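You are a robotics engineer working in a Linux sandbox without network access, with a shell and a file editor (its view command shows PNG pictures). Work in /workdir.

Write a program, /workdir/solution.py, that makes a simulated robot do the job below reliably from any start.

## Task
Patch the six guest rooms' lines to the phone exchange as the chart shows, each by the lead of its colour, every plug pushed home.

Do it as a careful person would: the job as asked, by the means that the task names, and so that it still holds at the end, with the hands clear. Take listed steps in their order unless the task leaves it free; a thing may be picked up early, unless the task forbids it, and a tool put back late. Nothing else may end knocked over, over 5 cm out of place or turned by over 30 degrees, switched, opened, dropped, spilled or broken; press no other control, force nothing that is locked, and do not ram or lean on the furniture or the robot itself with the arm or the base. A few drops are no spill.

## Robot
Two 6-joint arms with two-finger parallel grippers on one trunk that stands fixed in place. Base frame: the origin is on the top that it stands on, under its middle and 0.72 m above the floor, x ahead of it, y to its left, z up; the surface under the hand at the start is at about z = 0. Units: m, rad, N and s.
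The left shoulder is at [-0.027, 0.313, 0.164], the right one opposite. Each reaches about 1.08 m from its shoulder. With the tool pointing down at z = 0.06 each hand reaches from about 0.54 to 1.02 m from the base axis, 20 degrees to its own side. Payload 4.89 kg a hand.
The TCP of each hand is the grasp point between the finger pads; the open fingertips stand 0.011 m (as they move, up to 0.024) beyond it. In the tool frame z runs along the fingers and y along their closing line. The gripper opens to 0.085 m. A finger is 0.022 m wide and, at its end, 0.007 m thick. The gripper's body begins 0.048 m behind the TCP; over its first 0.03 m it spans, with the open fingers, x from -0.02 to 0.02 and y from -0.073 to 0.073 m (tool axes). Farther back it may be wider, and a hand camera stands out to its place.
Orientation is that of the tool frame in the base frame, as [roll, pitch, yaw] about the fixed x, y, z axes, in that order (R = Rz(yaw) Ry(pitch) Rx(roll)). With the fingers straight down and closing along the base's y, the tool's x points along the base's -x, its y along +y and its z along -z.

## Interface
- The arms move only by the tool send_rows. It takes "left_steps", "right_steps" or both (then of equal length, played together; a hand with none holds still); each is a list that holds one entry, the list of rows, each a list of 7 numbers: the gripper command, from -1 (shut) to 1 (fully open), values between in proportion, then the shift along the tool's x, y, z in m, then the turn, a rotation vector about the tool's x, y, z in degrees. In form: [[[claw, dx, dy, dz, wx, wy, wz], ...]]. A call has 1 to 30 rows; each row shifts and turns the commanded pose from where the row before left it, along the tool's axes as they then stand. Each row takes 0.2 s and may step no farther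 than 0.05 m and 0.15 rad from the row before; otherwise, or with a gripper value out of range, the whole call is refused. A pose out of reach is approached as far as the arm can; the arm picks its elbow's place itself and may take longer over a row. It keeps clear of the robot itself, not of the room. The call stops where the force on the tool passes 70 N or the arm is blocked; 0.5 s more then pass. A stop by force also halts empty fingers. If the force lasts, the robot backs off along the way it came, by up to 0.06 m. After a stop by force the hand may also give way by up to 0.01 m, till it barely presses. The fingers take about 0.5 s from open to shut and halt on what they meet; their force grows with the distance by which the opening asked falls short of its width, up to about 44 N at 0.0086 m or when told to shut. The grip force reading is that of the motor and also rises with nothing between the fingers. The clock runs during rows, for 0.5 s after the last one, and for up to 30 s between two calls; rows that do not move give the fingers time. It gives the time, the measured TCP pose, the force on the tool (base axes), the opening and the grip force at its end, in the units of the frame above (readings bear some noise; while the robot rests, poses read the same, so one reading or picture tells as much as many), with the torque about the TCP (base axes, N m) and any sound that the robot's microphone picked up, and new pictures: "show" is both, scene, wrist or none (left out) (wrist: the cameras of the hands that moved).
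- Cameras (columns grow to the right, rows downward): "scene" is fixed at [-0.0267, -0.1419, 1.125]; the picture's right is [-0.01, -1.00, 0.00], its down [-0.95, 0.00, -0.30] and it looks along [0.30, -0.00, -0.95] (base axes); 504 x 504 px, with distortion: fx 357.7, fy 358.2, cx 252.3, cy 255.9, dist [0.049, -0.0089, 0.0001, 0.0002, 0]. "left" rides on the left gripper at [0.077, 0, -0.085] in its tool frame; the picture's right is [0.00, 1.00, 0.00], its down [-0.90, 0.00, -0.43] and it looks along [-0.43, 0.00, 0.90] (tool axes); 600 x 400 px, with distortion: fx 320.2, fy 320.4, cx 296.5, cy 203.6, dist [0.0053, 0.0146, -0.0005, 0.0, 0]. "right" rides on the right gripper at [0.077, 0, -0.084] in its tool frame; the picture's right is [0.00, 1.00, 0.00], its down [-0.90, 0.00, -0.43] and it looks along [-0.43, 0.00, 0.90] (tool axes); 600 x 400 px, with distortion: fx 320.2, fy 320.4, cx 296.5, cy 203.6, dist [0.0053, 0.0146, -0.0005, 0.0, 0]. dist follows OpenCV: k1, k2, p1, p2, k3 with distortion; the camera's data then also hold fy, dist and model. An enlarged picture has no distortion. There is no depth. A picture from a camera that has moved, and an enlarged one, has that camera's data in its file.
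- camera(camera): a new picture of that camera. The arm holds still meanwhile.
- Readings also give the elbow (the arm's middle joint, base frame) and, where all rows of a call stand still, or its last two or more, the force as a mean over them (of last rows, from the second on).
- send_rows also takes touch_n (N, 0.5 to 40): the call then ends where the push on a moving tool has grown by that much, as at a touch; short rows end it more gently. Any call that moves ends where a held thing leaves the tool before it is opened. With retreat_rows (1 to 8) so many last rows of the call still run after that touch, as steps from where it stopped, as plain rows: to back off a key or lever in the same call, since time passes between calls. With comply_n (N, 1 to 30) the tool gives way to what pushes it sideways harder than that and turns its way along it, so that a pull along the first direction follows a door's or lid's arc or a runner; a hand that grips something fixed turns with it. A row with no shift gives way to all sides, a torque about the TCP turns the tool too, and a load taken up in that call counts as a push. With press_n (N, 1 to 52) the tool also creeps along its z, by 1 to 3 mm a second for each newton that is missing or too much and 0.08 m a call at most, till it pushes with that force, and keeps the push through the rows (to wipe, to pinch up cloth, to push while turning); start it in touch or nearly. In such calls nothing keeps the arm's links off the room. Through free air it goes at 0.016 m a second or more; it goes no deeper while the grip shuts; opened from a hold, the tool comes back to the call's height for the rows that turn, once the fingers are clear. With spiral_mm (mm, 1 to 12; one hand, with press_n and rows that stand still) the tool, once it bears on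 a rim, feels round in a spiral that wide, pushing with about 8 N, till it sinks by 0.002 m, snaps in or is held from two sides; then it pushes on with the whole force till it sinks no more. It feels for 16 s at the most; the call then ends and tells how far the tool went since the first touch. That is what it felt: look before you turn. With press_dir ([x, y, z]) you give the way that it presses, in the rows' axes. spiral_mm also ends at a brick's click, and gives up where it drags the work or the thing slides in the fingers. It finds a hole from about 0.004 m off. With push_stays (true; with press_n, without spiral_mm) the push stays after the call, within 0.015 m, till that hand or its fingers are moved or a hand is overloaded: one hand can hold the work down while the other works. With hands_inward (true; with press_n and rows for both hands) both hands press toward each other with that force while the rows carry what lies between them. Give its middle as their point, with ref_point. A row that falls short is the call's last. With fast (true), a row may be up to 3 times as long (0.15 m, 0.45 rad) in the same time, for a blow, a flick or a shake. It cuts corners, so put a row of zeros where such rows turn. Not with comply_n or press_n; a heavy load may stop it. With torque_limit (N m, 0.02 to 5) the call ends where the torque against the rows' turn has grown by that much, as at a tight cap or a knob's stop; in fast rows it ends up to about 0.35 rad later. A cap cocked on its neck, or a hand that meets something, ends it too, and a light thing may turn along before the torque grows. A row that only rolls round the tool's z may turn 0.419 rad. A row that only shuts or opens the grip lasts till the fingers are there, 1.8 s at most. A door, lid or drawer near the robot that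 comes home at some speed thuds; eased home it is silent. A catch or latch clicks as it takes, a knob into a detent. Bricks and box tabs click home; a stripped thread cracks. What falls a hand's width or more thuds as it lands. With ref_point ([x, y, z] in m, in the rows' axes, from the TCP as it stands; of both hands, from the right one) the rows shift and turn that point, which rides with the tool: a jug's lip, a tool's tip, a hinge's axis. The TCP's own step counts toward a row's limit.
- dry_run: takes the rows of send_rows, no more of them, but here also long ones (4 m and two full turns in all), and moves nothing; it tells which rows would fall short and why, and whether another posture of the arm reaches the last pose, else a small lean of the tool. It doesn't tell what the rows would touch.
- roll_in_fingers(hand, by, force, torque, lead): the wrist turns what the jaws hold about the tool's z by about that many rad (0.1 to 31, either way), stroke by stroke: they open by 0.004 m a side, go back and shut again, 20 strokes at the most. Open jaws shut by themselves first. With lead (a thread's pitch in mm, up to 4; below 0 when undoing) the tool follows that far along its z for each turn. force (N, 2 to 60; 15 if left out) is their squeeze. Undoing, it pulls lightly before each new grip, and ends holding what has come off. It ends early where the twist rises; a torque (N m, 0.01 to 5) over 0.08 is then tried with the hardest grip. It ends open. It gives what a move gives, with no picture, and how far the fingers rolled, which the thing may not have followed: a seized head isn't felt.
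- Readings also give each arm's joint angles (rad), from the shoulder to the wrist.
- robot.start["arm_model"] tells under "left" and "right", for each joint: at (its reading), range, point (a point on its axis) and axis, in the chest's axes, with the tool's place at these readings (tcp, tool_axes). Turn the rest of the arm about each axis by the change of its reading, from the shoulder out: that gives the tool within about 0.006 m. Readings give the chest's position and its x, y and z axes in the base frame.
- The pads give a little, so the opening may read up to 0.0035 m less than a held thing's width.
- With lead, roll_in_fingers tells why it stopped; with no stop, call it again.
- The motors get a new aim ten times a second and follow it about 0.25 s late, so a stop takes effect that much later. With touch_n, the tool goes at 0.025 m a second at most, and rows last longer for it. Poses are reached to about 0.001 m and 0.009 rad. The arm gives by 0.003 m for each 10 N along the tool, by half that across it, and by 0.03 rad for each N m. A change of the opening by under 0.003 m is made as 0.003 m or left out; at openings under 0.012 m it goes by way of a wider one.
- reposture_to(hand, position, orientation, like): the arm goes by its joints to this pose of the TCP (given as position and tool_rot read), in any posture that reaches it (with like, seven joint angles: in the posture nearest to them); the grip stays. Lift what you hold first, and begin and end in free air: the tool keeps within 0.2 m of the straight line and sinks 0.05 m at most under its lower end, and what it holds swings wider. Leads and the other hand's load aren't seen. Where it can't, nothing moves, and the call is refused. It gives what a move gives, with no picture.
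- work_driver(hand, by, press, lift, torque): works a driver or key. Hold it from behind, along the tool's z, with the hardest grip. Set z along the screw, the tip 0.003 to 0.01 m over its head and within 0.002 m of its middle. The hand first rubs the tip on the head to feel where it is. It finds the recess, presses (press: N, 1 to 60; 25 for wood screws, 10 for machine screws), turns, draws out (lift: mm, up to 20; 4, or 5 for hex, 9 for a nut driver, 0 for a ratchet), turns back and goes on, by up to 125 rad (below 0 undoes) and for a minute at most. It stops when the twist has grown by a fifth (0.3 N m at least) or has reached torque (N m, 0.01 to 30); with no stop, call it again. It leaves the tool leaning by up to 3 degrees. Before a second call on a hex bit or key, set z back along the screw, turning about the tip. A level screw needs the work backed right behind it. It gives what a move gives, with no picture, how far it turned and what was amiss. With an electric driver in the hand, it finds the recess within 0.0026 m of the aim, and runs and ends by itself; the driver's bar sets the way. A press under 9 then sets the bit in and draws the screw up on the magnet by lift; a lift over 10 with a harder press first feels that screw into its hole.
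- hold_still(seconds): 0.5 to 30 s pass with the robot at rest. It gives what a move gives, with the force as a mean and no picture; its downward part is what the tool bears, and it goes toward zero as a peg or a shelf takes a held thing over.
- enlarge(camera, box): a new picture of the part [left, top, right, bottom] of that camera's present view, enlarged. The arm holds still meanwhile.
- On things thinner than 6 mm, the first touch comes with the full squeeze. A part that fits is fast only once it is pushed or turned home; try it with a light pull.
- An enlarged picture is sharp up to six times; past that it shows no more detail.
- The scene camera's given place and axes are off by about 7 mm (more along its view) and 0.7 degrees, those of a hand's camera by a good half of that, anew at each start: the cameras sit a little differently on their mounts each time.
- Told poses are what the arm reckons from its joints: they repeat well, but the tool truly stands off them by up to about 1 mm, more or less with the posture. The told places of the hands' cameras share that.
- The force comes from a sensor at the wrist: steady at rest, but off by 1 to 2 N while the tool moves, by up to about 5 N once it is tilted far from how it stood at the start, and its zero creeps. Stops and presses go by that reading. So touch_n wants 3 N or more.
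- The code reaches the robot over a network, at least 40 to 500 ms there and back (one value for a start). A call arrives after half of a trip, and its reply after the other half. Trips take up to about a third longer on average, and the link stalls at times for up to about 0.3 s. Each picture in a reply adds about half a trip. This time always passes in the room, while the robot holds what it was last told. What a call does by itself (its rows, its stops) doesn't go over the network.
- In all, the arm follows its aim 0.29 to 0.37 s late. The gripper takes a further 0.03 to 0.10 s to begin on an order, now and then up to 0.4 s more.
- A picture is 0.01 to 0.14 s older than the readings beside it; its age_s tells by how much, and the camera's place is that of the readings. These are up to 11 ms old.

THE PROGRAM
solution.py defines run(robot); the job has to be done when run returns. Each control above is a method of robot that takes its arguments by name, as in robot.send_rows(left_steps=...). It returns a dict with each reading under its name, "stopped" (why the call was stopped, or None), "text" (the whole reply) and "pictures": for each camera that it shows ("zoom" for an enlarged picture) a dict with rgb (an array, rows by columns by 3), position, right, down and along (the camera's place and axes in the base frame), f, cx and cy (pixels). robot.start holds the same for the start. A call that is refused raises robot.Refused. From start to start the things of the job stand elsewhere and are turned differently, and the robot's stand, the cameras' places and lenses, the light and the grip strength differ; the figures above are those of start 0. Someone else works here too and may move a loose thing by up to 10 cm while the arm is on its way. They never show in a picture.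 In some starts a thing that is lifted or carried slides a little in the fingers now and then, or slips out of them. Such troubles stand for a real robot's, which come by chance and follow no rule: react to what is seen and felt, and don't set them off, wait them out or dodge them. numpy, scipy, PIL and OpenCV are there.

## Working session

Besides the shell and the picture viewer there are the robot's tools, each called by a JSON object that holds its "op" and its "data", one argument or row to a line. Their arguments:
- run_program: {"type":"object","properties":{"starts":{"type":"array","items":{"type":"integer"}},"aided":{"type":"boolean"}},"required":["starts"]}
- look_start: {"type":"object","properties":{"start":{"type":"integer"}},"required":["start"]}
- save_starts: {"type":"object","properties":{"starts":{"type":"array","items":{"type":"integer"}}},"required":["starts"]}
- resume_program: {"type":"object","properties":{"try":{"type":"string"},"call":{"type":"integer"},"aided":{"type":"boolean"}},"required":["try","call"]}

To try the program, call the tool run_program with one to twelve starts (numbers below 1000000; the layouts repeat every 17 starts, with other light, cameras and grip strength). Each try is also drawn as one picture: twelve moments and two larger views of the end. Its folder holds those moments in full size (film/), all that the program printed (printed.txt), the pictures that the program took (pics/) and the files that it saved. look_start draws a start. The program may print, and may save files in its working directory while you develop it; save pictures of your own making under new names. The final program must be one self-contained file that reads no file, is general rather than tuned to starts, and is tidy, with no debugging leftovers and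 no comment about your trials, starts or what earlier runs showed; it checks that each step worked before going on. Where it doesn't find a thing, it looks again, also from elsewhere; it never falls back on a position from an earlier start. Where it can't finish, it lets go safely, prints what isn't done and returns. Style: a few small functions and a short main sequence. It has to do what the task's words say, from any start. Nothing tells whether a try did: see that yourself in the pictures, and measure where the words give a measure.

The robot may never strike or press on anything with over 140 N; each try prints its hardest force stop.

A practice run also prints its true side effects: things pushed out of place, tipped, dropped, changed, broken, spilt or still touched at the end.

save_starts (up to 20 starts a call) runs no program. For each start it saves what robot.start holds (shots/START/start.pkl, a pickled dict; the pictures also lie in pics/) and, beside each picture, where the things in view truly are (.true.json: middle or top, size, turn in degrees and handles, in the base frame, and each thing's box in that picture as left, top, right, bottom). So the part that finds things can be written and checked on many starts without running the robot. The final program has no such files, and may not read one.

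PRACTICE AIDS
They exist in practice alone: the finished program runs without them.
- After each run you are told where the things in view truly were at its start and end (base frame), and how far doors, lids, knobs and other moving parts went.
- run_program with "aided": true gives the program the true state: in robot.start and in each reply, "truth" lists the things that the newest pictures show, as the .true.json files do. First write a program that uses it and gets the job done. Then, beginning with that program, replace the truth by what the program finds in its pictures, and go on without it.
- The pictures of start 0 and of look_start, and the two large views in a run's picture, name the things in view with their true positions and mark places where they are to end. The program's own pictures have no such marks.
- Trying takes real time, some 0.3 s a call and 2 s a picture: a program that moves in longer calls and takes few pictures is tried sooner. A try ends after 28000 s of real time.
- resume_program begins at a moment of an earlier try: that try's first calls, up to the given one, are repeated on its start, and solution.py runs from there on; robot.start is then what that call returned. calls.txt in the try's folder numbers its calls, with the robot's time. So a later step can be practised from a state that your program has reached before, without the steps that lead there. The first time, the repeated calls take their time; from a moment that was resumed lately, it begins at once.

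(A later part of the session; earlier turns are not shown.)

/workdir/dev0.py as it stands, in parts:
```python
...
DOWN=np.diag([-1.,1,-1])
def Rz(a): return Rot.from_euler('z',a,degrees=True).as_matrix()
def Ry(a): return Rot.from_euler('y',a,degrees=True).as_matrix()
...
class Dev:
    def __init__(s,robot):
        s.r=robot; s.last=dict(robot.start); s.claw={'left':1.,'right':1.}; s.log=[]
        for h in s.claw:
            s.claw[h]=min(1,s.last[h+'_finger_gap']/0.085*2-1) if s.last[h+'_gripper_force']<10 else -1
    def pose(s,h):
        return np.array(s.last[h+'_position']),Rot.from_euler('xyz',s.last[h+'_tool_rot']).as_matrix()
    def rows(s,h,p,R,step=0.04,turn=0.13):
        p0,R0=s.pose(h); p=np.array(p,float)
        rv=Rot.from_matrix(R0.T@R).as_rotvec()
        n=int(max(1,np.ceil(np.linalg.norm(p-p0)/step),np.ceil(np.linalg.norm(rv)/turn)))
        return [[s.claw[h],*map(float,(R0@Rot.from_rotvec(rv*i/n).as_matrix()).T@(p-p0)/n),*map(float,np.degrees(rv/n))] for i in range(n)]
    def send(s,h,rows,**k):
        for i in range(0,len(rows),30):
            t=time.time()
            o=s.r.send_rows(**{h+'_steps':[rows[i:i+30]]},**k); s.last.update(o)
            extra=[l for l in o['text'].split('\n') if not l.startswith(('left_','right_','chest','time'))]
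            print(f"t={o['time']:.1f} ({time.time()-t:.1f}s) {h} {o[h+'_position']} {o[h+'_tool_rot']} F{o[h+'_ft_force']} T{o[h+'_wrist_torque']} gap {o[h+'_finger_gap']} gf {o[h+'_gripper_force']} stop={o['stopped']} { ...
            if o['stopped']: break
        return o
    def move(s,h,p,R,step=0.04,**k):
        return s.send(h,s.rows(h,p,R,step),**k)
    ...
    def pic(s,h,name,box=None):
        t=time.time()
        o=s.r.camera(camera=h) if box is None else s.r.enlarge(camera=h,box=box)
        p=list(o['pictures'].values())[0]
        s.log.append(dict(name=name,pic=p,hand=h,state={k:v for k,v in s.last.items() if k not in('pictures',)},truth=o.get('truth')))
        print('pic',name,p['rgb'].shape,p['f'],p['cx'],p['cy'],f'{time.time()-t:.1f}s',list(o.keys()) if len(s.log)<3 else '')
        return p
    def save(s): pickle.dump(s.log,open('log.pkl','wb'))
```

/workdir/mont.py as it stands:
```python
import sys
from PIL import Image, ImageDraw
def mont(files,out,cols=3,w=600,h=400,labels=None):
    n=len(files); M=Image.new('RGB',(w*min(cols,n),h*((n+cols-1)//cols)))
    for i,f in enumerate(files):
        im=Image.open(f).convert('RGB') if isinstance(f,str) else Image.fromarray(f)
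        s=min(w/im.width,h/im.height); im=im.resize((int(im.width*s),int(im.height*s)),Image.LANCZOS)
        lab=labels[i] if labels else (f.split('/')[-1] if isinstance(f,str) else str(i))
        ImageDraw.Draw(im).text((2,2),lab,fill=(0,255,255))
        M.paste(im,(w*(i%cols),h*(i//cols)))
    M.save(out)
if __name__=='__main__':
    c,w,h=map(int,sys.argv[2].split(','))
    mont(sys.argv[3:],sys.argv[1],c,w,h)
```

```bash
cd /workdir; R=runs/005_start0; grep -v "^pic" $R/printed.txt | sed 's/"left joints allow[^"]*"//' | cut -c1-200 | head -90;  python3 mont.py v/a.png 3,500,333 $(ls $R/pics/*.png | tail -6)
```

```text
t=86.4 (3.3s) left [0.2404, -0.02, 0.0806] [-3.14, -0.002, 3.14] F[0.2, 0.0, 0.4] T[-0.03, 0.04, -0.01] gap 0.0147 gf 43.8 stop=None []
t=89.1 (8.1s) left [0.24, -0.0031, 0.0683] [-2.011, 0.005, 3.14] F[-3.6, -1.1, 1.0] T[0.15, -0.21, 0.48] gap 0.0147 gf 43.7 stop=None []
t=91.5 (5.0s) left [0.2399, -0.0029, 0.0462] [-2.011, 0.003, 3.14] F[-3.9, -1.2, 1.2] T[0.19, -0.23, 0.52] gap 0.0147 gf 43.5 stop=None ["left hand out of reach, approached as far as the arm can: row 
plug z 0.03817025302692671
t=92.5 (1.9s) left [0.2402, -0.003, 0.052] [-2.002, 0.002, -3.134] F[-4.3, -1.1, 0.3] T[0.07, -0.25, 0.56] gap 0.0147 gf 44.1 stop=None []
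t=93.9 (2.4s) left [0.2401, -0.003, 0.052] [-2.004, 0.0, -3.134] F[-4.3, -0.3, 0.5] T[0.04, -0.22, 0.56] gap 0.0235 gf 0.2 stop=None []
t=95.0 (0.7s) left [0.2401, -0.003, 0.052] [-2.004, 0.0, -3.134] F[-4.2, -0.6, 0.5] T[0.05, -0.23, 0.53] gap 0.0235 gf 0.1 stop=None ["left hand out of reach, approached as far as the arm can: row 1 (
t=97.7 (2.1s) left [0.2404, -0.0192, 0.0701] [-3.14, -0.003, 3.14] F[-0.3, -0.7, 0.1] T[0.09, -0.04, -0.01] gap 0.0235 gf 0.1 stop=None []
t=99.0 (0.9s) left [0.2405, -0.0194, 0.0701] [-3.14, -0.003, 3.14] F[-0.5, -0.4, 0.3] T[0.05, -0.08, -0.01] gap 0.0495 gf 0.2 stop=None []
     {'name': 'yellow phone plug', 'centre': [0.233, -0.045, 0.007], 'size': [0.015, 0.014, 0.047], 'yaw': -148.0, 'tilt': 90, 'foot_top_z': [0.0, 0.014]}
t=100.7 (1.0s) left [0.2405, -0.0194, 0.0701] [-3.14, -0.003, 3.14] F[-0.4, -0.6, 0.3] T[0.07, -0.05, -0.02] gap 0.0297 gf 0.0 stop=None []
t=103.2 (1.9s) left [0.2306, -0.0416, 0.0558] [-3.142, -0.005, 2.129] F[-0.1, -0.7, 0.2] T[0.09, -0.02, 0.0] gap 0.0297 gf 0.1 stop=None []
t=104.3 (0.8s) left [0.2311, -0.0416, 0.0261] [-3.136, 0.0, 2.131] F[0.1, -0.7, 0.1] T[0.08, 0.02, 0.0] gap 0.0297 gf 0.1 stop=None []
t=105.8 (1.4s) left [0.2309, -0.0416, 0.0258] [3.14, 0.005, 2.131] F[-0.1, -0.4, 0.8] T[0.06, -0.01, 0.0] gap 0.0147 gf 43.9 stop=None []
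t=108.3 (6.5s) left [0.2405, 0.0209, 0.0697] [-3.14, -0.003, 3.135] F[-0.3, -0.7, -0.2] T[0.09, -0.06, 0.0] gap 0.0152 gf 43.9 stop=None []
t=109.4 (2.6s) left [0.2731, 0.0215, 0.0492] [-3.14, -0.004, -3.141] F[-0.5, -0.3, 0.1] T[0.01, -0.09, -0.01] gap 0.0152 gf 44.1 stop=None []
t=110.9 (2.0s) left [0.2748, 0.0216, 0.0485] [3.142, -0.004, -3.141] F[0.2, -0.7, -0.2] T[0.09, 0.02, 0.0] gap 0.0152 gf 44.1 stop=None []
t=112.0 (1.8s) left [0.2767, 0.0219, 0.0484] [3.142, -0.004, -3.141] F[-0.2, -0.3, -0.4] T[0.01, -0.03, 0.0] gap 0.0147 gf 43.8 stop=None []
t=113.1 (1.8s) left [0.2787, 0.0219, 0.0481] [3.142, -0.004, -3.141] F[-0.4, -0.4, -0.3] T[0.03, -0.05, -0.01] gap 0.0147 gf 43.9 stop=None []
t=114.2 (2.0s) left [0.2805, 0.0215, 0.0489] [-3.14, -0.002, -3.141] F[-2.0, -0.9, 3.2] T[0.01, -0.01, -0.03] gap 0.0147 gf 44.0 stop=None []
t=115.2 (2.1s) left [0.2811, 0.0216, 0.0491] [3.142, -0.005, -3.141] F[-4.4, -0.9, 2.2] T[0.04, 0.04, -0.01] gap 0.0147 gf 43.8 stop=None []
t=116.3 (1.9s) left [0.2839, 0.0215, 0.049] [3.142, -0.005, -3.141] F[-4.0, -1.0, 1.6] T[0.07, -0.01, -0.01] gap 0.0147 gf 43.9 stop=None []
t=117.5 (1.8s) left [0.2847, 0.0217, 0.0491] [3.142, -0.005, 3.14] F[-7.5, -0.8, 4.7] T[0.05, -0.04, -0.01] gap 0.0147 gf 43.5 stop=None []
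t=118.6 (1.7s) left [0.2855, 0.0216, 0.049] [-3.141, -0.009, 3.14] F[-10.7, -1.2, 5.5] T[0.05, 0.06, -0.01] gap 0.0147 gf 43.8 stop=None []
t=119.7 (1.7s) left [0.2866, 0.0216, 0.049] [-3.141, -0.01, 3.14] F[-13.2, -1.6, 6.3] T[0.05, 0.05, -0.03] gap 0.0147 gf 44.5 stop=None []
t=120.9 (2.2s) left [0.289, 0.0215, 0.0491] [-3.141, -0.01, 3.14] F[-13.0, -1.4, 5.5] T[0.0, -0.02, -0.01] gap 0.0147 gf 43.6 stop=None []
t=122.0 (2.7s) left [0.2908, 0.0216, 0.0492] [-3.141, -0.01, 3.14] F[-15.5, -1.6, 6.6] T[0.01, 0.01, 0.01] gap 0.0147 gf 44.0 stop=None [, 'heard: snap']
t=123.1 (1.4s) left [0.2908, 0.0216, 0.0492] [3.141, -0.012, 3.142] F[-20.8, -2.0, 7.8] T[0.05, 0.01, 0.06] gap 0.0147 gf 43.9 stop=None []
t=124.2 (1.5s) left [0.2909, 0.0216, 0.0493] [-3.141, -0.016, 3.142] F[-27.2, -2.0, 8.9] T[0.03, 0.02, 0.06] gap 0.0147 gf 44.5 stop=None []
     {'name': 'yellow phone plug', 'centre': [0.294, 0.021, 0.03], 'size': [0.015, 0.014, 0.047], 'yaw': -90.0, 'tilt': 89, 'foot_top_z': [0.023, 0.038]}
t=125.6 (2.3s) left [0.2689, 0.0218, 0.0482] [3.141, -0.004, -3.141] F[0.2, -0.7, 0.3] T[0.1, 0.02, -0.01] gap 0.0147 gf 43.7 stop=None [, 'heard: pop']
t=126.9 (3.0s) left [0.2401, -0.0199, 0.0802] [-3.142, 0.005, 3.141] F[-0.2, 0.2, -0.1] T[-0.04, -0.02, -0.02] gap 0.0147 gf 43.7 stop=None []
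t=129.7 (5.8s) left [0.2398, -0.0029, 0.0691] [-2.007, 0.002, 3.141] F[-4.1, -1.5, 0.8] T[0.17, -0.23, 0.53] gap 0.0147 gf 43.8 stop=None []
t=132.0 (5.0s) left [0.2397, -0.0027, 0.0462] [-2.009, -0.003, -3.14] F[-3.9, -1.1, 1.0] T[0.16, -0.22, 0.53] gap 0.0147 gf 43.6 stop=None ["left hand out of reach, approached as far as the arm can: r
plug z 0.03817025302692671
t=133.1 (1.7s) left [0.2399, -0.0026, 0.0525] [-2.009, -0.003, -3.14] F[-4.1, -0.5, 0.2] T[0.02, -0.24, 0.52] gap 0.0147 gf 44.2 stop=None []
t=134.4 (1.9s) left [0.2398, -0.0026, 0.0525] [-2.009, -0.003, -3.14] F[-4.1, -0.7, 0.5] T[0.06, -0.23, 0.53] gap 0.0235 gf 0.1 stop=None []
t=135.4 (0.8s) left [0.2397, -0.0018, 0.0534] [-2.009, -0.003, -3.14] F[-4.1, -0.3, 0.5] T[0.01, -0.24, 0.51] gap 0.0235 gf 0.0 stop=None ["left hand out of reach, approached as far as the arm can: ro
t=138.1 (1.9s) left [0.2403, -0.0198, 0.0698] [-3.14, -0.002, 3.14] F[-0.1, -0.5, -0.2] T[0.07, -0.01, -0.02] gap 0.0235 gf 0.1 stop=None []
t=139.4 (1.1s) left [0.2401, -0.0198, 0.0698] [-3.14, 0.009, 3.14] F[0.0, -0.2, 0.0] T[0.02, -0.01, -0.02] gap 0.0495 gf 0.1 stop=None []
     {'name': 'yellow phone plug', 'centre': [0.232, -0.047, 0.007], 'size': [0.015, 0.014, 0.047], 'yaw': -144.0, 'tilt': 90, 'foot_top_z': [0.0, 0.014]}
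t=141.1 (1.0s) left [0.2401, -0.0197, 0.0697] [-3.14, 0.007, 3.14] F[0.2, -0.4, -0.2] T[0.05, 0.02, -0.01] gap 0.0297 gf 0.1 stop=None []
t=143.6 (1.7s) left [0.2291, -0.0443, 0.0557] [3.141, -0.002, 2.201] F[0.2, -0.3, 0.1] T[0.02, 0.03, 0.01] gap 0.0297 gf 0.2 stop=None []
t=144.7 (0.8s) left [0.2299, -0.0433, 0.0263] [3.141, -0.002, 2.201] F[-0.5, 0.1, 0.7] T[-0.02, -0.07, 0.01] gap 0.0297 gf 0.1 stop=None []
t=146.1 (1.8s) left [0.2298, -0.0433, 0.0262] [3.141, -0.002, 2.201] F[-0.6, 0.0, 0.6] T[0.0, -0.07, 0.0] gap 0.0147 gf 43.9 stop=None []
t=148.6 (6.9s) left [0.2401, 0.0217, 0.0704] [-3.136, 0.002, 3.135] F[-0.4, -0.3, 0.1] T[0.02, -0.08, -0.02] gap 0.0152 gf 43.8 stop=None []
t=149.6 (2.3s) left [0.2738, 0.0211, 0.0479] [3.138, -0.007, -3.139] F[-0.6, -0.3, 0.8] T[0.03, -0.09, 0.01] gap 0.0152 gf 44.3 stop=None []
t=151.1 (2.4s) left [0.2754, 0.0213, 0.0477] [3.138, -0.007, -3.139] F[-0.7, -0.4, 0.3] T[0.04, -0.1, 0.01] gap 0.0152 gf 43.8 stop=None []
t=152.2 (1.9s) left [0.2772, 0.0213, 0.0477] [3.138, -0.007, -3.139] F[-0.4, -0.3, 0.4] T[0.02, -0.05, 0.0] gap 0.0152 gf 43.6 stop=None []
t=153.3 (1.9s) left [0.2792, 0.0215, 0.0477] [3.138, -0.007, -3.139] F[-0.9, -0.4, 0.2] T[0.05, -0.09, 0.0] gap 0.0152 gf 43.4 stop=None []
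t=154.4 (1.9s) left [0.2807, 0.0213, 0.0485] [3.138, -0.005, -3.14] F[-1.5, -0.3, -0.6] T[0.01, -0.1, -0.02] gap 0.0147 gf 43.5 stop=None []
t=155.5 (2.5s) left [0.2819, 0.0212, 0.0485] [3.138, -0.007, -3.14] F[-5.3, -0.2, 4.0] T[0.03, -0.07, 0.0] gap 0.0147 gf 43.9 stop=None []
t=156.7 (2.2s) left [0.2842, 0.0213, 0.0485] [3.138, -0.007, -3.14] F[-4.9, -0.1, 5.4] T[0.07, -0.16, 0.0] gap 0.0147 gf 44.0 stop=None []
t=157.8 (1.8s) left [0.285, 0.0212, 0.0487] [3.138, -0.011, -3.142] F[-8.2, -0.5, 5.5] T[0.02, -0.08, 0.0] gap 0.0147 gf 44.1 stop=None []
t=158.8 (1.6s) left [0.2856, 0.0212, 0.0488] [3.138, -0.012, -3.142] F[-11.7, -0.7, 5.8] T[0.02, -0.05, -0.02] gap 0.0147 gf 44.1 stop=None []
t=160.0 (1.8s) left [0.2874, 0.0213, 0.0489] [3.137, -0.016, -3.141] F[-13.5, -0.6, 5.8] T[-0.01, -0.01, -0.01] gap 0.0147 gf 43.3 stop=None []
t=161.1 (3.0s) left [0.2904, 0.0211, 0.049] [3.138, -0.012, 3.141] F[-10.1, -0.2, 5.6] T[-0.02, -0.03, 0.0] gap 0.0147 gf 43.5 stop=None [, 'heard: snap']
t=162.2 (1.6s) left [0.291, 0.0215, 0.0488] [3.136, -0.016, -3.141] F[-14.6, -0.4, 6.8] T[0.0, 0.05, 0.0] gap 0.0147 gf 44.1 stop=None []
t=163.3 (1.8s) left [0.2912, 0.0214, 0.0489] [3.136, -0.023, -3.142] F[-21.2, -0.1, 7.8] T[-0.05, 0.19, 0.04] gap 0.0147 gf 44.0 stop=None []
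t=164.4 (1.8s) left [0.2913, 0.0214, 0.0489] [3.136, -0.026, 3.142] F[-28.0, -0.4, 8.9] T[0.01, 0.22, 0.05] gap 0.0147 gf 44.2 stop=None []
     {'name': 'yellow phone plug', 'centre': [0.295, 0.021, 0.03], 'size': [0.015, 0.014, 0.047], 'yaw': -90.0, 'tilt': 90, 'foot_top_z': [0.023, 0.037]}
t=165.8 (1.6s) left [0.2913, 0.0214, 0.0489] [3.136, -0.025, 3.141] F[-21.6, -0.3, 7.4] T[-0.02, 0.27, 0.03] gap 0.0147 gf 43.9 stop=None []
t=167.0 (1.5s) left [0.2912, 0.0214, 0.0489] [3.136, -0.021, 3.141] F[-15.4, -0.3, 6.3] T[-0.01, 0.21, 0.01] gap 0.0147 gf 43.6 stop=None []
t=168.1 (1.8s) left [0.291, 0.0214, 0.0488] [3.138, -0.015, -3.141] F[-8.9, -0.4, 4.9] T[-0.02, 0.08, -0.01] gap 0.0147 gf 43.6 stop=None []
t=169.2 (1.8s) left [0.2909, 0.0214, 0.0486] [3.138, -0.009, 3.142] F[-2.2, -0.5, 3.6] T[-0.01, -0.04, -0.02] gap 0.0147 gf 43.8 stop=None []
t=170.3 (1.5s) left [0.2908, 0.0214, 0.0485] [3.138, -0.005, 3.142] F[0.9, 0.0, 3.2] T[-0.06, -0.12, -0.04] gap 0.0147 gf 43.7 stop=None []
t=171.4 (1.7s) left [0.2906, 0.0214, 0.0484] [3.138, 0.0, -3.14] F[6.7, 0.0, 2.0] T[0.0, -0.25, -0.04] gap 0.0147 gf 43.4 stop=None []
t=172.5 (1.7s) left [0.2904, 0.0214, 0.0484] [3.14, 0.009, -3.138] F[14.0, -0.8, -1.7] T[-0.05, -0.29, -0.02] gap 0.0147 gf 43.7 stop=None []
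t=173.7 (2.7s) left [0.2877, 0.0215, 0.0483] [3.14, 0.007, -3.138] F[12.0, -0.3, -1.5] T[-0.05, -0.22, -0.01] gap 0.0147 gf 43.9 stop=None []
t=174.9 (2.8s) left [0.2829, 0.0214, 0.0484] [3.138, 0.0, -3.138] F[3.5, -0.2, -0.4] T[-0.01, -0.16, -0.01] gap 0.0147 gf 43.9 stop=None []
t=176.0 (2.2s) left [0.279, 0.0216, 0.0485] [3.138, -0.003, -3.14] F[-0.4, -0.3, -0.3] T[0.02, -0.08, -0.02] gap 0.0147 gf 44.0 stop=None [, 'heard: pop']
t=177.0 (2.1s) left [0.277, 0.0214, 0.0482] [3.138, -0.003, -3.14] F[-0.2, -0.1, 0.3] T[0.01, -0.03, 0.0] gap 0.0147 gf 43.8 stop=None []
t=178.1 (1.8s) left [0.2753, 0.0213, 0.0481] [3.138, -0.003, -3.14] F[0.0, 0.0, 0.4] T[-0.03, -0.01, -0.03] gap 0.0147 gf 43.3 stop=None []
t=179.2 (1.9s) left [0.2734, 0.0213, 0.0482] [3.138, -0.003, -3.14] F[0.0, -0.2, 0.5] T[0.01, -0.02, -0.02] gap 0.0147 gf 43.9 stop=None []
t=180.3 (1.8s) left [0.2713, 0.0215, 0.0479] [3.138, -0.003, -3.14] F[0.0, -0.4, 0.5] T[0.03, -0.01, -0.01] gap 0.0147 gf 44.1 stop=None []
t=181.4 (1.9s) left [0.2693, 0.0214, 0.048] [3.138, -0.003, -3.14] F[0.1, -0.2, 0.3] T[0.02, 0.02, -0.02] gap 0.0147 gf 43.9 stop=None []
t=182.5 (1.9s) left [0.2671, 0.0214, 0.048] [3.138, -0.003, -3.14] F[0.3, -0.5, 0.1] T[0.06, 0.03, 0.0] gap 0.0147 gf 43.8 stop=None []
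```

View /workdir/v/a.png

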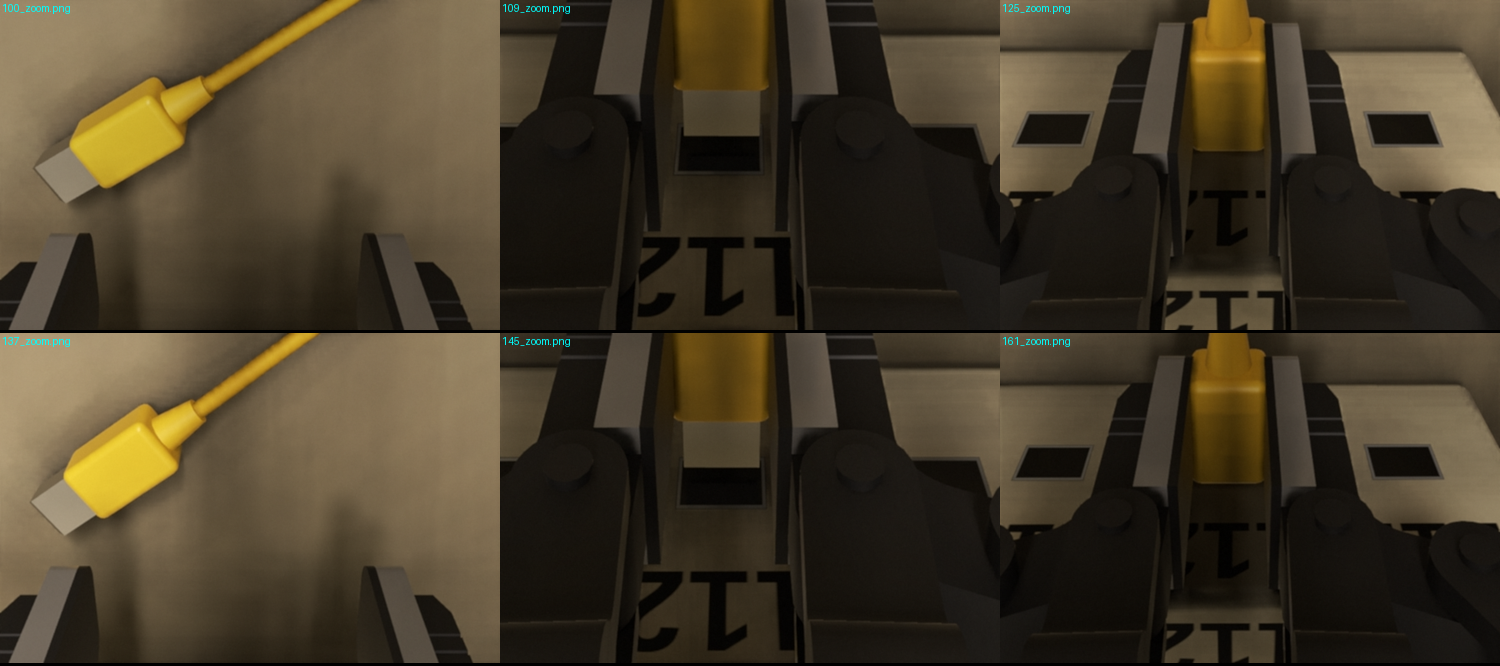

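```bash
cd /workdir; python3 - <<'EOF'
s=open('dev0.py').read()
s=s.replace("s.log=[]\n","s.log=[]; s.cmd={h:s.pose(h) for h in ('left','right')}; s.quiet=True\n")
s=s.replace("p0,R0=s.pose(h); p=np","p0,R0=s.cmd[h]; p=np")
s=s.replace("""            print(f"t=""","""            extra=[l for l in extra if 'joints allow' not in l]; o['extra']=extra
            p,R=s.cmd[h]
            for r in rows[i:i+30]:
                p=p+R@np.array(r[1:4]); R=R@Rot.from_rotvec(np.radians(r[4:])).as_matrix()
            s.cmd[h]=(p,R)
            if o['stopped'] or 'out of reach' in o['text'] or 'press_n' in k: s.cmd[h]=(s.pose(h)[0],R if not 'out of reach' in o['text'] else s.pose(h)[1])
            if not s.quiet or 'out of reach' in o['text']: print(f"t=""")
s=s.replace("        print('pic'","        if not s.quiet: print('pic'")
open('dev0.py','w').write(s)
EOF
cat dev0.py > solution.py; cat >> solution.py <<'EOF'
def run(robot):
    d=Dev(robot); h='left'
    d.claw[h]=-1
    d.cmd[h]=(np.array([0.271,0.0215,0.0493]),DOWN)
    tip=np.array([-0.0275,0,0.0185])
    for (dy,dz,pit,yaw) in [(0,0,0,0),(1,0,0,0),(2,0,0,0),(3,0,0,0),(-1,0,0,0),(-2,0,0,0),(-3,0,0,0),(0,1,0,0),(0,-1,0,0),(0,2,0,0),(0,-2,0,0),(0,3,0,0),(0,-3,0,0),(0,0,0,5),(0,0,0,10),(0,0,5,0),(0,0,0,0),(0,0,-10,0),(0,0,0,0),(0,0,-16,0)]:
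        R=Rz(yaw)@Ry(pit)@DOWN
        t=np.array([0.300,0.0215+dy/1000,0.0305+dz/1000])
        d.move(h,t-R@tip,R); p0,R0=d.pose(h); a=(p0+R0@tip)*1000
        o=d.move(h,t+[0.011,0,0]-R@tip,R,step=0.003);p1,R1=d.pose(h); b=(p1+R1@tip)*1000
        print((dy,dz,pit,yaw),a.round(1),b.round(1),o['left_ft_force'],o['extra'])
        d.move(h,t-R@tip,R)
        d.pic(h,'front',[240,290,360,370])
    d.save()
EOF
```

```text
(no output)
```

{"op": "resume_program", "data": {
  "try": "003_start0",
  "call": 73,
  "aided": true
}}

```text
start 0: the program ran to its end; ended at 172 s after 80 calls; force stops 0; side effects: phones yellow lead b is still touched; picture: runs/006_start0/film.png
truly, at the start (base frame, m): red patch lead middle [0.367, -0.47, 0.003]; red phone plug middle [0.491, -0.455, 0.007], turned -94.0 degrees; red phone plug middle [0.489, -0.489, 0.007], turned -94.0 degrees; yellow patch lead middle [0.204, 0.278, 0.003]; yellow phone plug middle [0.317, 0.334, 0.007], turned -72.0 degrees; yellow phone plug middle [0.327, 0.301, 0.007], turned -72.0 degrees; green patch lead middle [0.234, -0.487, 0.003]; green phone plug middle [0.343, -0.423, 0.007], turned -72.0 degrees; green phone plug middle [0.356, -0.455, 0.007], turned -67.0 degrees; blue patch lead middle [0.371, 0.198, 0.003]; blue phone plug middle [0.475, 0.265, 0.007], turned -58.0 degrees; blue phone plug middle [0.493, 0.236, 0.007], turned -58.0 degrees; white patch lead middle [0.22, -0.561, 0.004]; white phone plug middle [0.338, -0.614, 0.007], turned -122.0 degrees; white phone plug middle [0.314, -0.639, 0.007], turned -116.0 degrees; purple patch lead middle [0.186, 0.111, 0.003]
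truly, at the end (base frame, m): red patch lead middle [0.367, -0.47, 0.003]; red phone plug middle [0.491, -0.455, 0.007], turned -94.0 degrees; red phone plug middle [0.489, -0.489, 0.007], turned -94.0 degrees; yellow patch lead middle [0.177, 0.127, 0.005]; yellow phone plug middle [0.28, 0.021, 0.024], turned -90.0 degrees; green patch lead middle [0.234, -0.487, 0.003]; green phone plug middle [0.343, -0.423, 0.007], turned -72.0 degrees; green phone plug middle [0.356, -0.455, 0.007], turned -67.0 degrees; blue patch lead middle [0.371, 0.198, 0.003]; blue phone plug middle [0.475, 0.265, 0.007], turned -58.0 degrees; blue phone plug middle [0.493, 0.236, 0.007], turned -58.0 degrees; white patch lead middle [0.22, -0.561, 0.004]; white phone plug middle [0.338, -0.614, 0.007], turned -122.0 degrees; white phone plug middle [0.314, -0.639, 0.007], turned -116.0 degrees; purple patch lead middle [0.186, 0.111, 0.003]; purple phone plug middle [0.307, 0.143, 0.007], turned -83.0 degrees
(0, 0, 0, 0) [300.2  21.7  30.8] [310.4  21.1  29.9] [-3.7, -0.5, -2.0] []
(1, 0, 0, 0) [300.5  22.5  30.8] [309.6  21.6  30. ] [-4.4, -1.7, -1.4] []
(2, 0, 0, 0) [300.5  23.5  30.7] [304.9  23.2  30.7] [-22.7, -0.2, 4.4] []
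(3, 0, 0, 0) [301.1  24.   30.8] [304.8  24.1  30.8] [-23.3, -0.3, 5.2] []
(-1, 0, 0, 0) [301.2  19.9  31.2] [309.2  20.9  29.8] [-7.8, 3.7, 0.3] []
(-2, 0, 0, 0) [301.5  18.9  31.1] [304.7  18.8  30.7] [-21.9, -0.8, 5.1] []
(-3, 0, 0, 0) [300.9  18.2  30.8] [305.   18.2  30.4] [-22.3, -1.1, 5.2] []
(0, 1, 0, 0) [301.7  21.3  31.8] [311.2  21.5  30.1] [-4.7, -0.1, -2.2] []
(0, -1, 0, 0) [301.8  21.2  29.4] [311.2  21.   29.8] [-6.0, 0.7, 4.0] []
(0, 2, 0, 0) [302.3  21.2  32. ] [311.3  21.4  30.5] [-4.5, -1.3, -4.4] []
(0, -2, 0, 0) [302.4  21.6  28.5] [311.7  21.   29.9] [-6.4, 1.3, 4.3] []
(0, 3, 0, 0) [302.6  21.2  33.9] [304.9  21.   33.9] [-24.7, -1.0, 6.1] []
(0, -3, 0, 0) [303.2  21.2  27.4] [311.6  21.1  29.4] [-7.2, 1.4, 6.3] []
(0, 0, 0, 5) [302.6  21.2  30.3] [311.6  21.5  29.2] [-5.3, 0.1, -0.5] []
(0, 0, 0, 10) [302.3  21.6  30.4] [309.9  22.   29.2] [-9.7, 2.7, 0.7] []
(0, 0, 5, 0) [302.3  21.1  30.8] [311.2  21.2  28.9] [-6.6, -1.5, 0.0] []
(0, 0, 0, 0) [302.3  21.3  30.5] [311.5  21.2  29.6] [-6.7, 0.0, -0.9] []
(0, 0, -10, 0) [302.8  21.5  30.4] [308.7  21.4  30. ] [-18.3, 2.2, 4.4] []
(0, 0, 0, 0) [302.8  21.4  30.7] [311.6  21.5  29.6] [-6.7, -0.8, -0.8] []
(0, 0, -16, 0) [303.1  21.5  30.5] [308.2  21.5  29.7] [-20.2, 1.8, 3.5] []
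```

```bash
mkdir -p /workdir/src; cd /workdir; cat > src/a_base.py <<'EOF'
"""Patch the guest rooms' lines to the phone exchange as the chart shows."""
import itertools
from dataclasses import dataclass

import cv2
import numpy as np
from scipy import ndimage
from scipy.optimize import least_squares, linear_sum_assignment
from scipy.spatial.transform import Rotation

MM = 0.001


# ---------------------------------------------------------------- poses and pictures

def pose(position=(0, 0, 0), yaw=0.0, pitch=0.0, roll=0.0):
    """A 4 x 4 transform; the angles are in degrees."""
    result = np.eye(4)
    result[:3, :3] = Rotation.from_euler("xyz", [roll, pitch, yaw], degrees=True).as_matrix()
    result[:3, 3] = position
    return result


def shift(x=0.0, y=0.0, z=0.0):
    result = np.eye(4)
    result[:3, 3] = x, y, z
    return result


def inv(frame):
    return np.linalg.inv(frame)


def apply(frame, points):
    return np.asarray(points, float) @ frame[:3, :3].T + frame[:3, 3]


def yaw_of(frame):
    return np.degrees(np.arctan2(-frame[0, 1], frame[1, 1]))


def wrap(angle):
    return (angle + 180.0) % 360.0 - 180.0


def grid(*axes):
    return np.stack(np.meshgrid(*axes, indexing="ij"), -1)


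def sample(image, pixels):
    """Values of an image at a two-dimensional array of pixel positions."""
    return cv2.remap(image, pixels.astype(np.float32), None, cv2.INTER_LINEAR,
                     borderMode=cv2.BORDER_REPLICATE)


class View:
    """A picture with its camera; `mount` corrects the camera's told pose."""

    def __init__(self, picture, mount):
        self.rgb = np.asarray(picture["rgb"], np.float32)
        self.size = np.array(self.rgb.shape[1::-1])
        self.focal = np.array([picture["f"], picture.get("fy", picture["f"])])
        self.centre = np.array([picture["cx"], picture["cy"]])
        if picture.get("dist") is not None:
            matrix = np.vstack([np.column_stack([np.diag(self.focal), self.centre]), [0, 0, 1]])
            self.rgb = cv2.undistort(self.rgb, matrix, np.asarray(picture["dist"], float))
        axes = np.column_stack([picture["right"], picture["down"], picture["along"]])
        self.told = pose(picture["position"])
        self.told[:3, :3] = Rotation.from_matrix(axes).as_matrix()
        self.frame = self.told @ mount

    def project(self, points):
        local = (np.asarray(points) - self.frame[:3, 3]) @ self.frame[:3, :3]
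        return self.centre + self.focal * local[..., :2] / np.maximum(local[..., 2:], 1e-3)

    def shows(self, points, margin=0):
        pixels = self.project(points)
        return np.all((pixels >= margin) & (pixels <= self.size - 1 - margin), -1)

    def rays(self, pixels):
        flat = (np.asarray(pixels, float) - self.centre) / self.focal
        return np.concatenate([flat, np.ones_like(flat[..., :1])], -1) @ self.frame[:3, :3].T

    def at_height(self, pixels, z):
        """Where the rays through these pixels meet the level plane at height z."""
        rays = self.rays(pixels)
        return self.frame[:3, 3] + rays * (z - self.frame[2, 3]) / np.minimum(rays[..., 2:], -1e-3)
EOF
cat > t2.py <<'EOF'
exec(open('src/a_base.py').read())
import pickle
from mont import mont
for s in range(17):
    d=pickle.load(open(f'shots/{s}/start.pkl','rb'))
    print(s,[(p['rgb'].shape[:2],p['f'],p['cx'],p['cy'],p['model'],list(p['dist'][:2].round(3))) for c,p in d['pictures'].items() if c=='left'], (inv(pose(d['left_position'],*np.degrees(d['left_tool_rot'][::-1])))@View(d['pictures']['left'],np.eye(4)).told)[:3,2:].T.round(3).tolist())
EOF
python3 t2.py | sed 's/np.float64//g'
```

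```text
0 [((400, 600), 320.2, 296.5, 203.6, 'radial', [(0.005), (0.015)])] [[-0.429, 0.001, 0.903], [0.076, -0.0, -0.084]]
1 [((400, 600), 320.2, 296.5, 203.6, 'radial', [(0.005), (0.015)])] [[-0.43, -0.002, 0.903], [0.076, -0.0, -0.084]]
2 [((400, 600), 320.2, 296.5, 203.6, 'radial', [(0.005), (0.015)])] [[-0.433, -0.0, 0.901], [0.077, -0.0, -0.084]]
3 [((400, 600), 320.2, 296.5, 203.6, 'radial', [(0.005), (0.015)])] [[-0.431, 0.001, 0.902], [0.076, -0.0, -0.084]]
4 [((400, 600), 320.2, 296.5, 203.6, 'radial', [(0.005), (0.015)])] [[-0.43, -0.001, 0.903], [0.077, -0.0, -0.084]]
5 [((400, 600), 320.2, 296.5, 203.6, 'radial', [(0.005), (0.015)])] [[-0.431, 0.0, 0.903], [0.077, -0.0, -0.083]]
6 [((400, 600), 320.2, 296.5, 203.6, 'radial', [(0.005), (0.015)])] [[-0.43, 0.001, 0.903], [0.076, -0.0, -0.084]]
7 [((400, 600), 320.2, 296.5, 203.6, 'radial', [(0.005), (0.015)])] [[-0.429, -0.001, 0.903], [0.076, -0.0, -0.084]]
8 [((400, 600), 320.2, 296.5, 203.6, 'radial', [(0.005), (0.015)])] [[-0.429, -0.001, 0.903], [0.076, -0.0, -0.084]]
9 [((400, 600), 320.2, 296.5, 203.6, 'radial', [(0.005), (0.015)])] [[-0.431, 0.001, 0.903], [0.076, -0.0, -0.084]]
10 [((400, 600), 320.2, 296.5, 203.6, 'radial', [(0.005), (0.015)])] [[-0.43, -0.001, 0.903], [0.076, -0.0, -0.084]]
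11 [((400, 600), 320.2, 296.5, 203.6, 'radial', [(0.005), (0.015)])] [[-0.431, 0.0, 0.902], [0.076, -0.0, -0.083]]
12 [((400, 600), 320.2, 296.5, 203.6, 'radial', [(0.005), (0.015)])] [[-0.43, -0.001, 0.903], [0.076, -0.0, -0.084]]
13 [((400, 600), 320.2, 296.5, 203.6, 'radial', [(0.005), (0.015)])] [[-0.43, -0.002, 0.903], [0.076, -0.0, -0.084]]
14 [((400, 600), 320.2, 296.5, 203.6, 'radial', [(0.005), (0.015)])] [[-0.431, 0.001, 0.902], [0.077, -0.0, -0.084]]
15 [((400, 600), 320.2, 296.5, 203.6, 'radial', [(0.005), (0.015)])] [[-0.43, -0.001, 0.903], [0.077, -0.0, -0.084]]
16 [((400, 600), 320.2, 296.5, 203.6, 'radial', [(0.005), (0.015)])] [[-0.43, 0.0, 0.903], [0.076, 0.0, -0.084]]
```

```bash
cd /workdir; cat > t3.py <<'EOF'
exec(open('src/a_base.py').read())
import pickle
from mont import mont
np.set_printoptions(precision=2,suppress=True,linewidth=200)
L=pickle.load(open('runs/003_start0/log.pkl','rb'))+pickle.load(open('runs/002_start0/log.pkl','rb'))
L=[l for l in L if l['name'] in 'cal1 cal2 cal3 cal5 cal8 cal9 cal10 jacks_z jacks2_z jacks2 hi'.split()]
for l in L:
    d=l['state']; T=inv(pose(d['left_position'],*np.degrees(d['left_tool_rot'][::-1])))@View(l['pic'],np.eye(4)).told
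    print(l['name'],T[:3,3]*1000,Rotation.from_matrix(T[:3,:3]).as_rotvec()*1000)
def six(c):
    T=np.eye(4);T[:3,3]=c[:3];T[:3,:3]=Rotation.from_rotvec(c[3:6]).as_matrix();return T
def jacks(x): return apply(pose(x[6:9],np.degrees(x[9])),[[0,-i*x[10],0] for i in range(6)])
x=np.r_[.0025,-.005,-.005,0,0,0,.3047,.058,.030,0,.036]
for it in range(3):
    obs=[];pat=[]
    for k,l in enumerate(L):
        v=View(l['pic'],six(x)); g=np.log(v.rgb.mean(2)+10)
        for i,J in enumerate(jacks(x)):
            a=np.arange(-70,71)*.0002;G=grid(a[10:-10],a); P=J+np.stack([0*G[...,0],G[...,1],G[...,0]],-1)
            if not v.shows(P[20:-20,20:-20]).all(): continue
            p=cv2.GaussianBlur(sample(g,v.project(P)),(0,0),1.5)
            if p[:15].mean()<p[55:65,60:80].mean()+.2 or min(p[50:70,10:20].mean(),p[50:70,-20:-10].mean())<p[:15,50:90].mean()-.5: continue
            t=p[20:-20,20:-20][::-1,::-1].copy(); m=cv2.matchTemplate(p,t,cv2.TM_CCOEFF_NORMED); 
            m=cv2.resize(m,None,fx=9,fy=9,interpolation=cv2.INTER_LANCZOS4); r,c=np.unravel_index(m.argmax(),m.shape)
            if m.max()<.9: continue
            o=(np.array([r,c])-(np.array(m.shape)-1)/2)/9/2*.0002
            obs.append((k,i,v.project(J+[0,o[1],o[0]]))); pat.append(sample(v.rgb,v.project(P)).astype(np.uint8))
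    V=[View(l['pic'],np.eye(4)) for l in L]
    def res(x):
        J=jacks(x);r=[]
        for k,i,p in obs:
            V[k].frame=V[k].told@six(x); r.append((V[k].project(J[i])-p)/V[k].focal*np.linalg.norm(J[i]-V[k].frame[:3,3])/1e-4)
        return np.r_[np.ravel(r),x[:3]/.004,x[3:6]/.007]
    s=least_squares(res,x,x_scale=1e-3,loss='soft_l1');x=s.x;print(len(obs),x*1000,s.fun.std())
print(np.sqrt(np.diag(np.linalg.inv(s.jac.T@s.jac)))*1000)
for k,l in enumerate(L): print(l['name'],[s.fun[2*n:2*n+2].round(1).tolist() for n,o in enumerate(obs) if o[0]==k])
ims=[]
v=View([l for l in L if l['name']=='cal10'][0]['pic'],six(x))
G=grid(np.arange(.09,-.01,-.0002),np.arange(.1,-.2,-.0002))
ims.append(sample(v.rgb,v.project(np.stack([x[6]+0*G[...,0],G[...,1],G[...,0]],-1))).astype(np.uint8))
v=View([l for l in L if l['name']=='hi'][0]['pic'],six(x))
G=grid(np.arange(.45,.2833,-.000333),np.arange(.1,-.4,-.000333))
ims.append(sample(v.rgb,v.project(np.stack([G[...,0],G[...,1],.062+0*G[...,0]],-1))).astype(np.uint8))
mont(ims,'v/a.png',1,1500,500)
EOF
python3 t3.py
```

```text
cal1 [ 76.05  -0.1  -84.05] [-347.19 -348.24 1541.72]
cal2 [ 76.4   -0.05 -84.05] [-348.23 -348.65 1542.85]
cal3 [ 76.26   0.02 -83.83] [-347.78 -348.71 1542.71]
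cal5 [ 76.03  -0.26 -83.85] [-346.77 -348.22 1543.7 ]
cal8 [ 76.03  -0.38 -84.05] [-349.6  -346.66 1543.07]
cal9 [ 76.14  -0.23 -83.83] [-347.96 -347.71 1542.52]
cal10 [ 76.4   -0.34 -83.98] [-349.03 -347.12 1542.55]
hi [ 76.33  -0.3  -84.05] [-347.75 -345.42 1542.99]
jacks_z [ 76.4   -0.31 -83.7 ] [-347.3  -348.09 1542.17]
jacks2 [ 76.23  -0.24 -83.88] [-347.82 -348.61 1541.87]
jacks2_z [ 76.26  -0.34 -84.02] [-347.34 -348.4  1542.03]
42 [  2.73  -5.55  -5.61  -1.3    3.06  -1.76 304.23  57.28  29.65   0.64  35.96] 1.42115497715211
44 [  2.69  -5.62  -5.62  -1.35   3.3   -1.72 304.21  57.25  29.61   0.52  35.95] 1.4499080714204688
44 [  2.69  -5.61  -5.63  -1.36   3.31  -1.72 304.21  57.26  29.62   0.52  35.95] 1.4517585019754808
[0.08 0.13 0.12 0.3  0.29 0.48 0.1  0.09 0.12 0.75 0.02]
cal1 [[-0.6, 1.0], [-0.0, 1.0], [-1.2, 1.0], [-0.5, 1.0]]
cal2 [[-2.4, -2.2], [-0.7, 1.3], [-2.0, 0.6]]
cal3 [[-0.2, 0.1], [-0.4, 0.4], [0.5, -0.9]]
cal5 [[3.1, -1.6], [4.0, -0.9], [3.7, -1.1], [3.1, -0.7], [4.7, -1.1], [4.9, -0.6]]
cal8 [[1.9, 0.3], [0.3, -1.2]]
cal9 [[-0.3, -0.3], [0.5, -0.3], [0.8, -0.1], [-0.3, -0.4], [-0.2, 0.0], [0.3, 0.2]]
cal10 [[0.1, -1.3], [0.8, -1.4], [0.8, -1.2], [-0.5, -1.6], [0.2, -1.5], [-0.1, -1.6]]
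hi [[-0.2, 0.7], [1.5, 0.8], [-2.8, 1.3], [-2.9, 0.3], [-0.7, 0.6], [0.1, 1.0]]
jacks_z [[-0.2, 0.5], [-0.3, 0.7]]
jacks2 [[-2.1, 1.5], [0.4, 1.6], [-2.1, 1.3], [-0.0, 1.6]]
jacks2_z [[0.2, -0.2], [-1.9, -0.4]]
```

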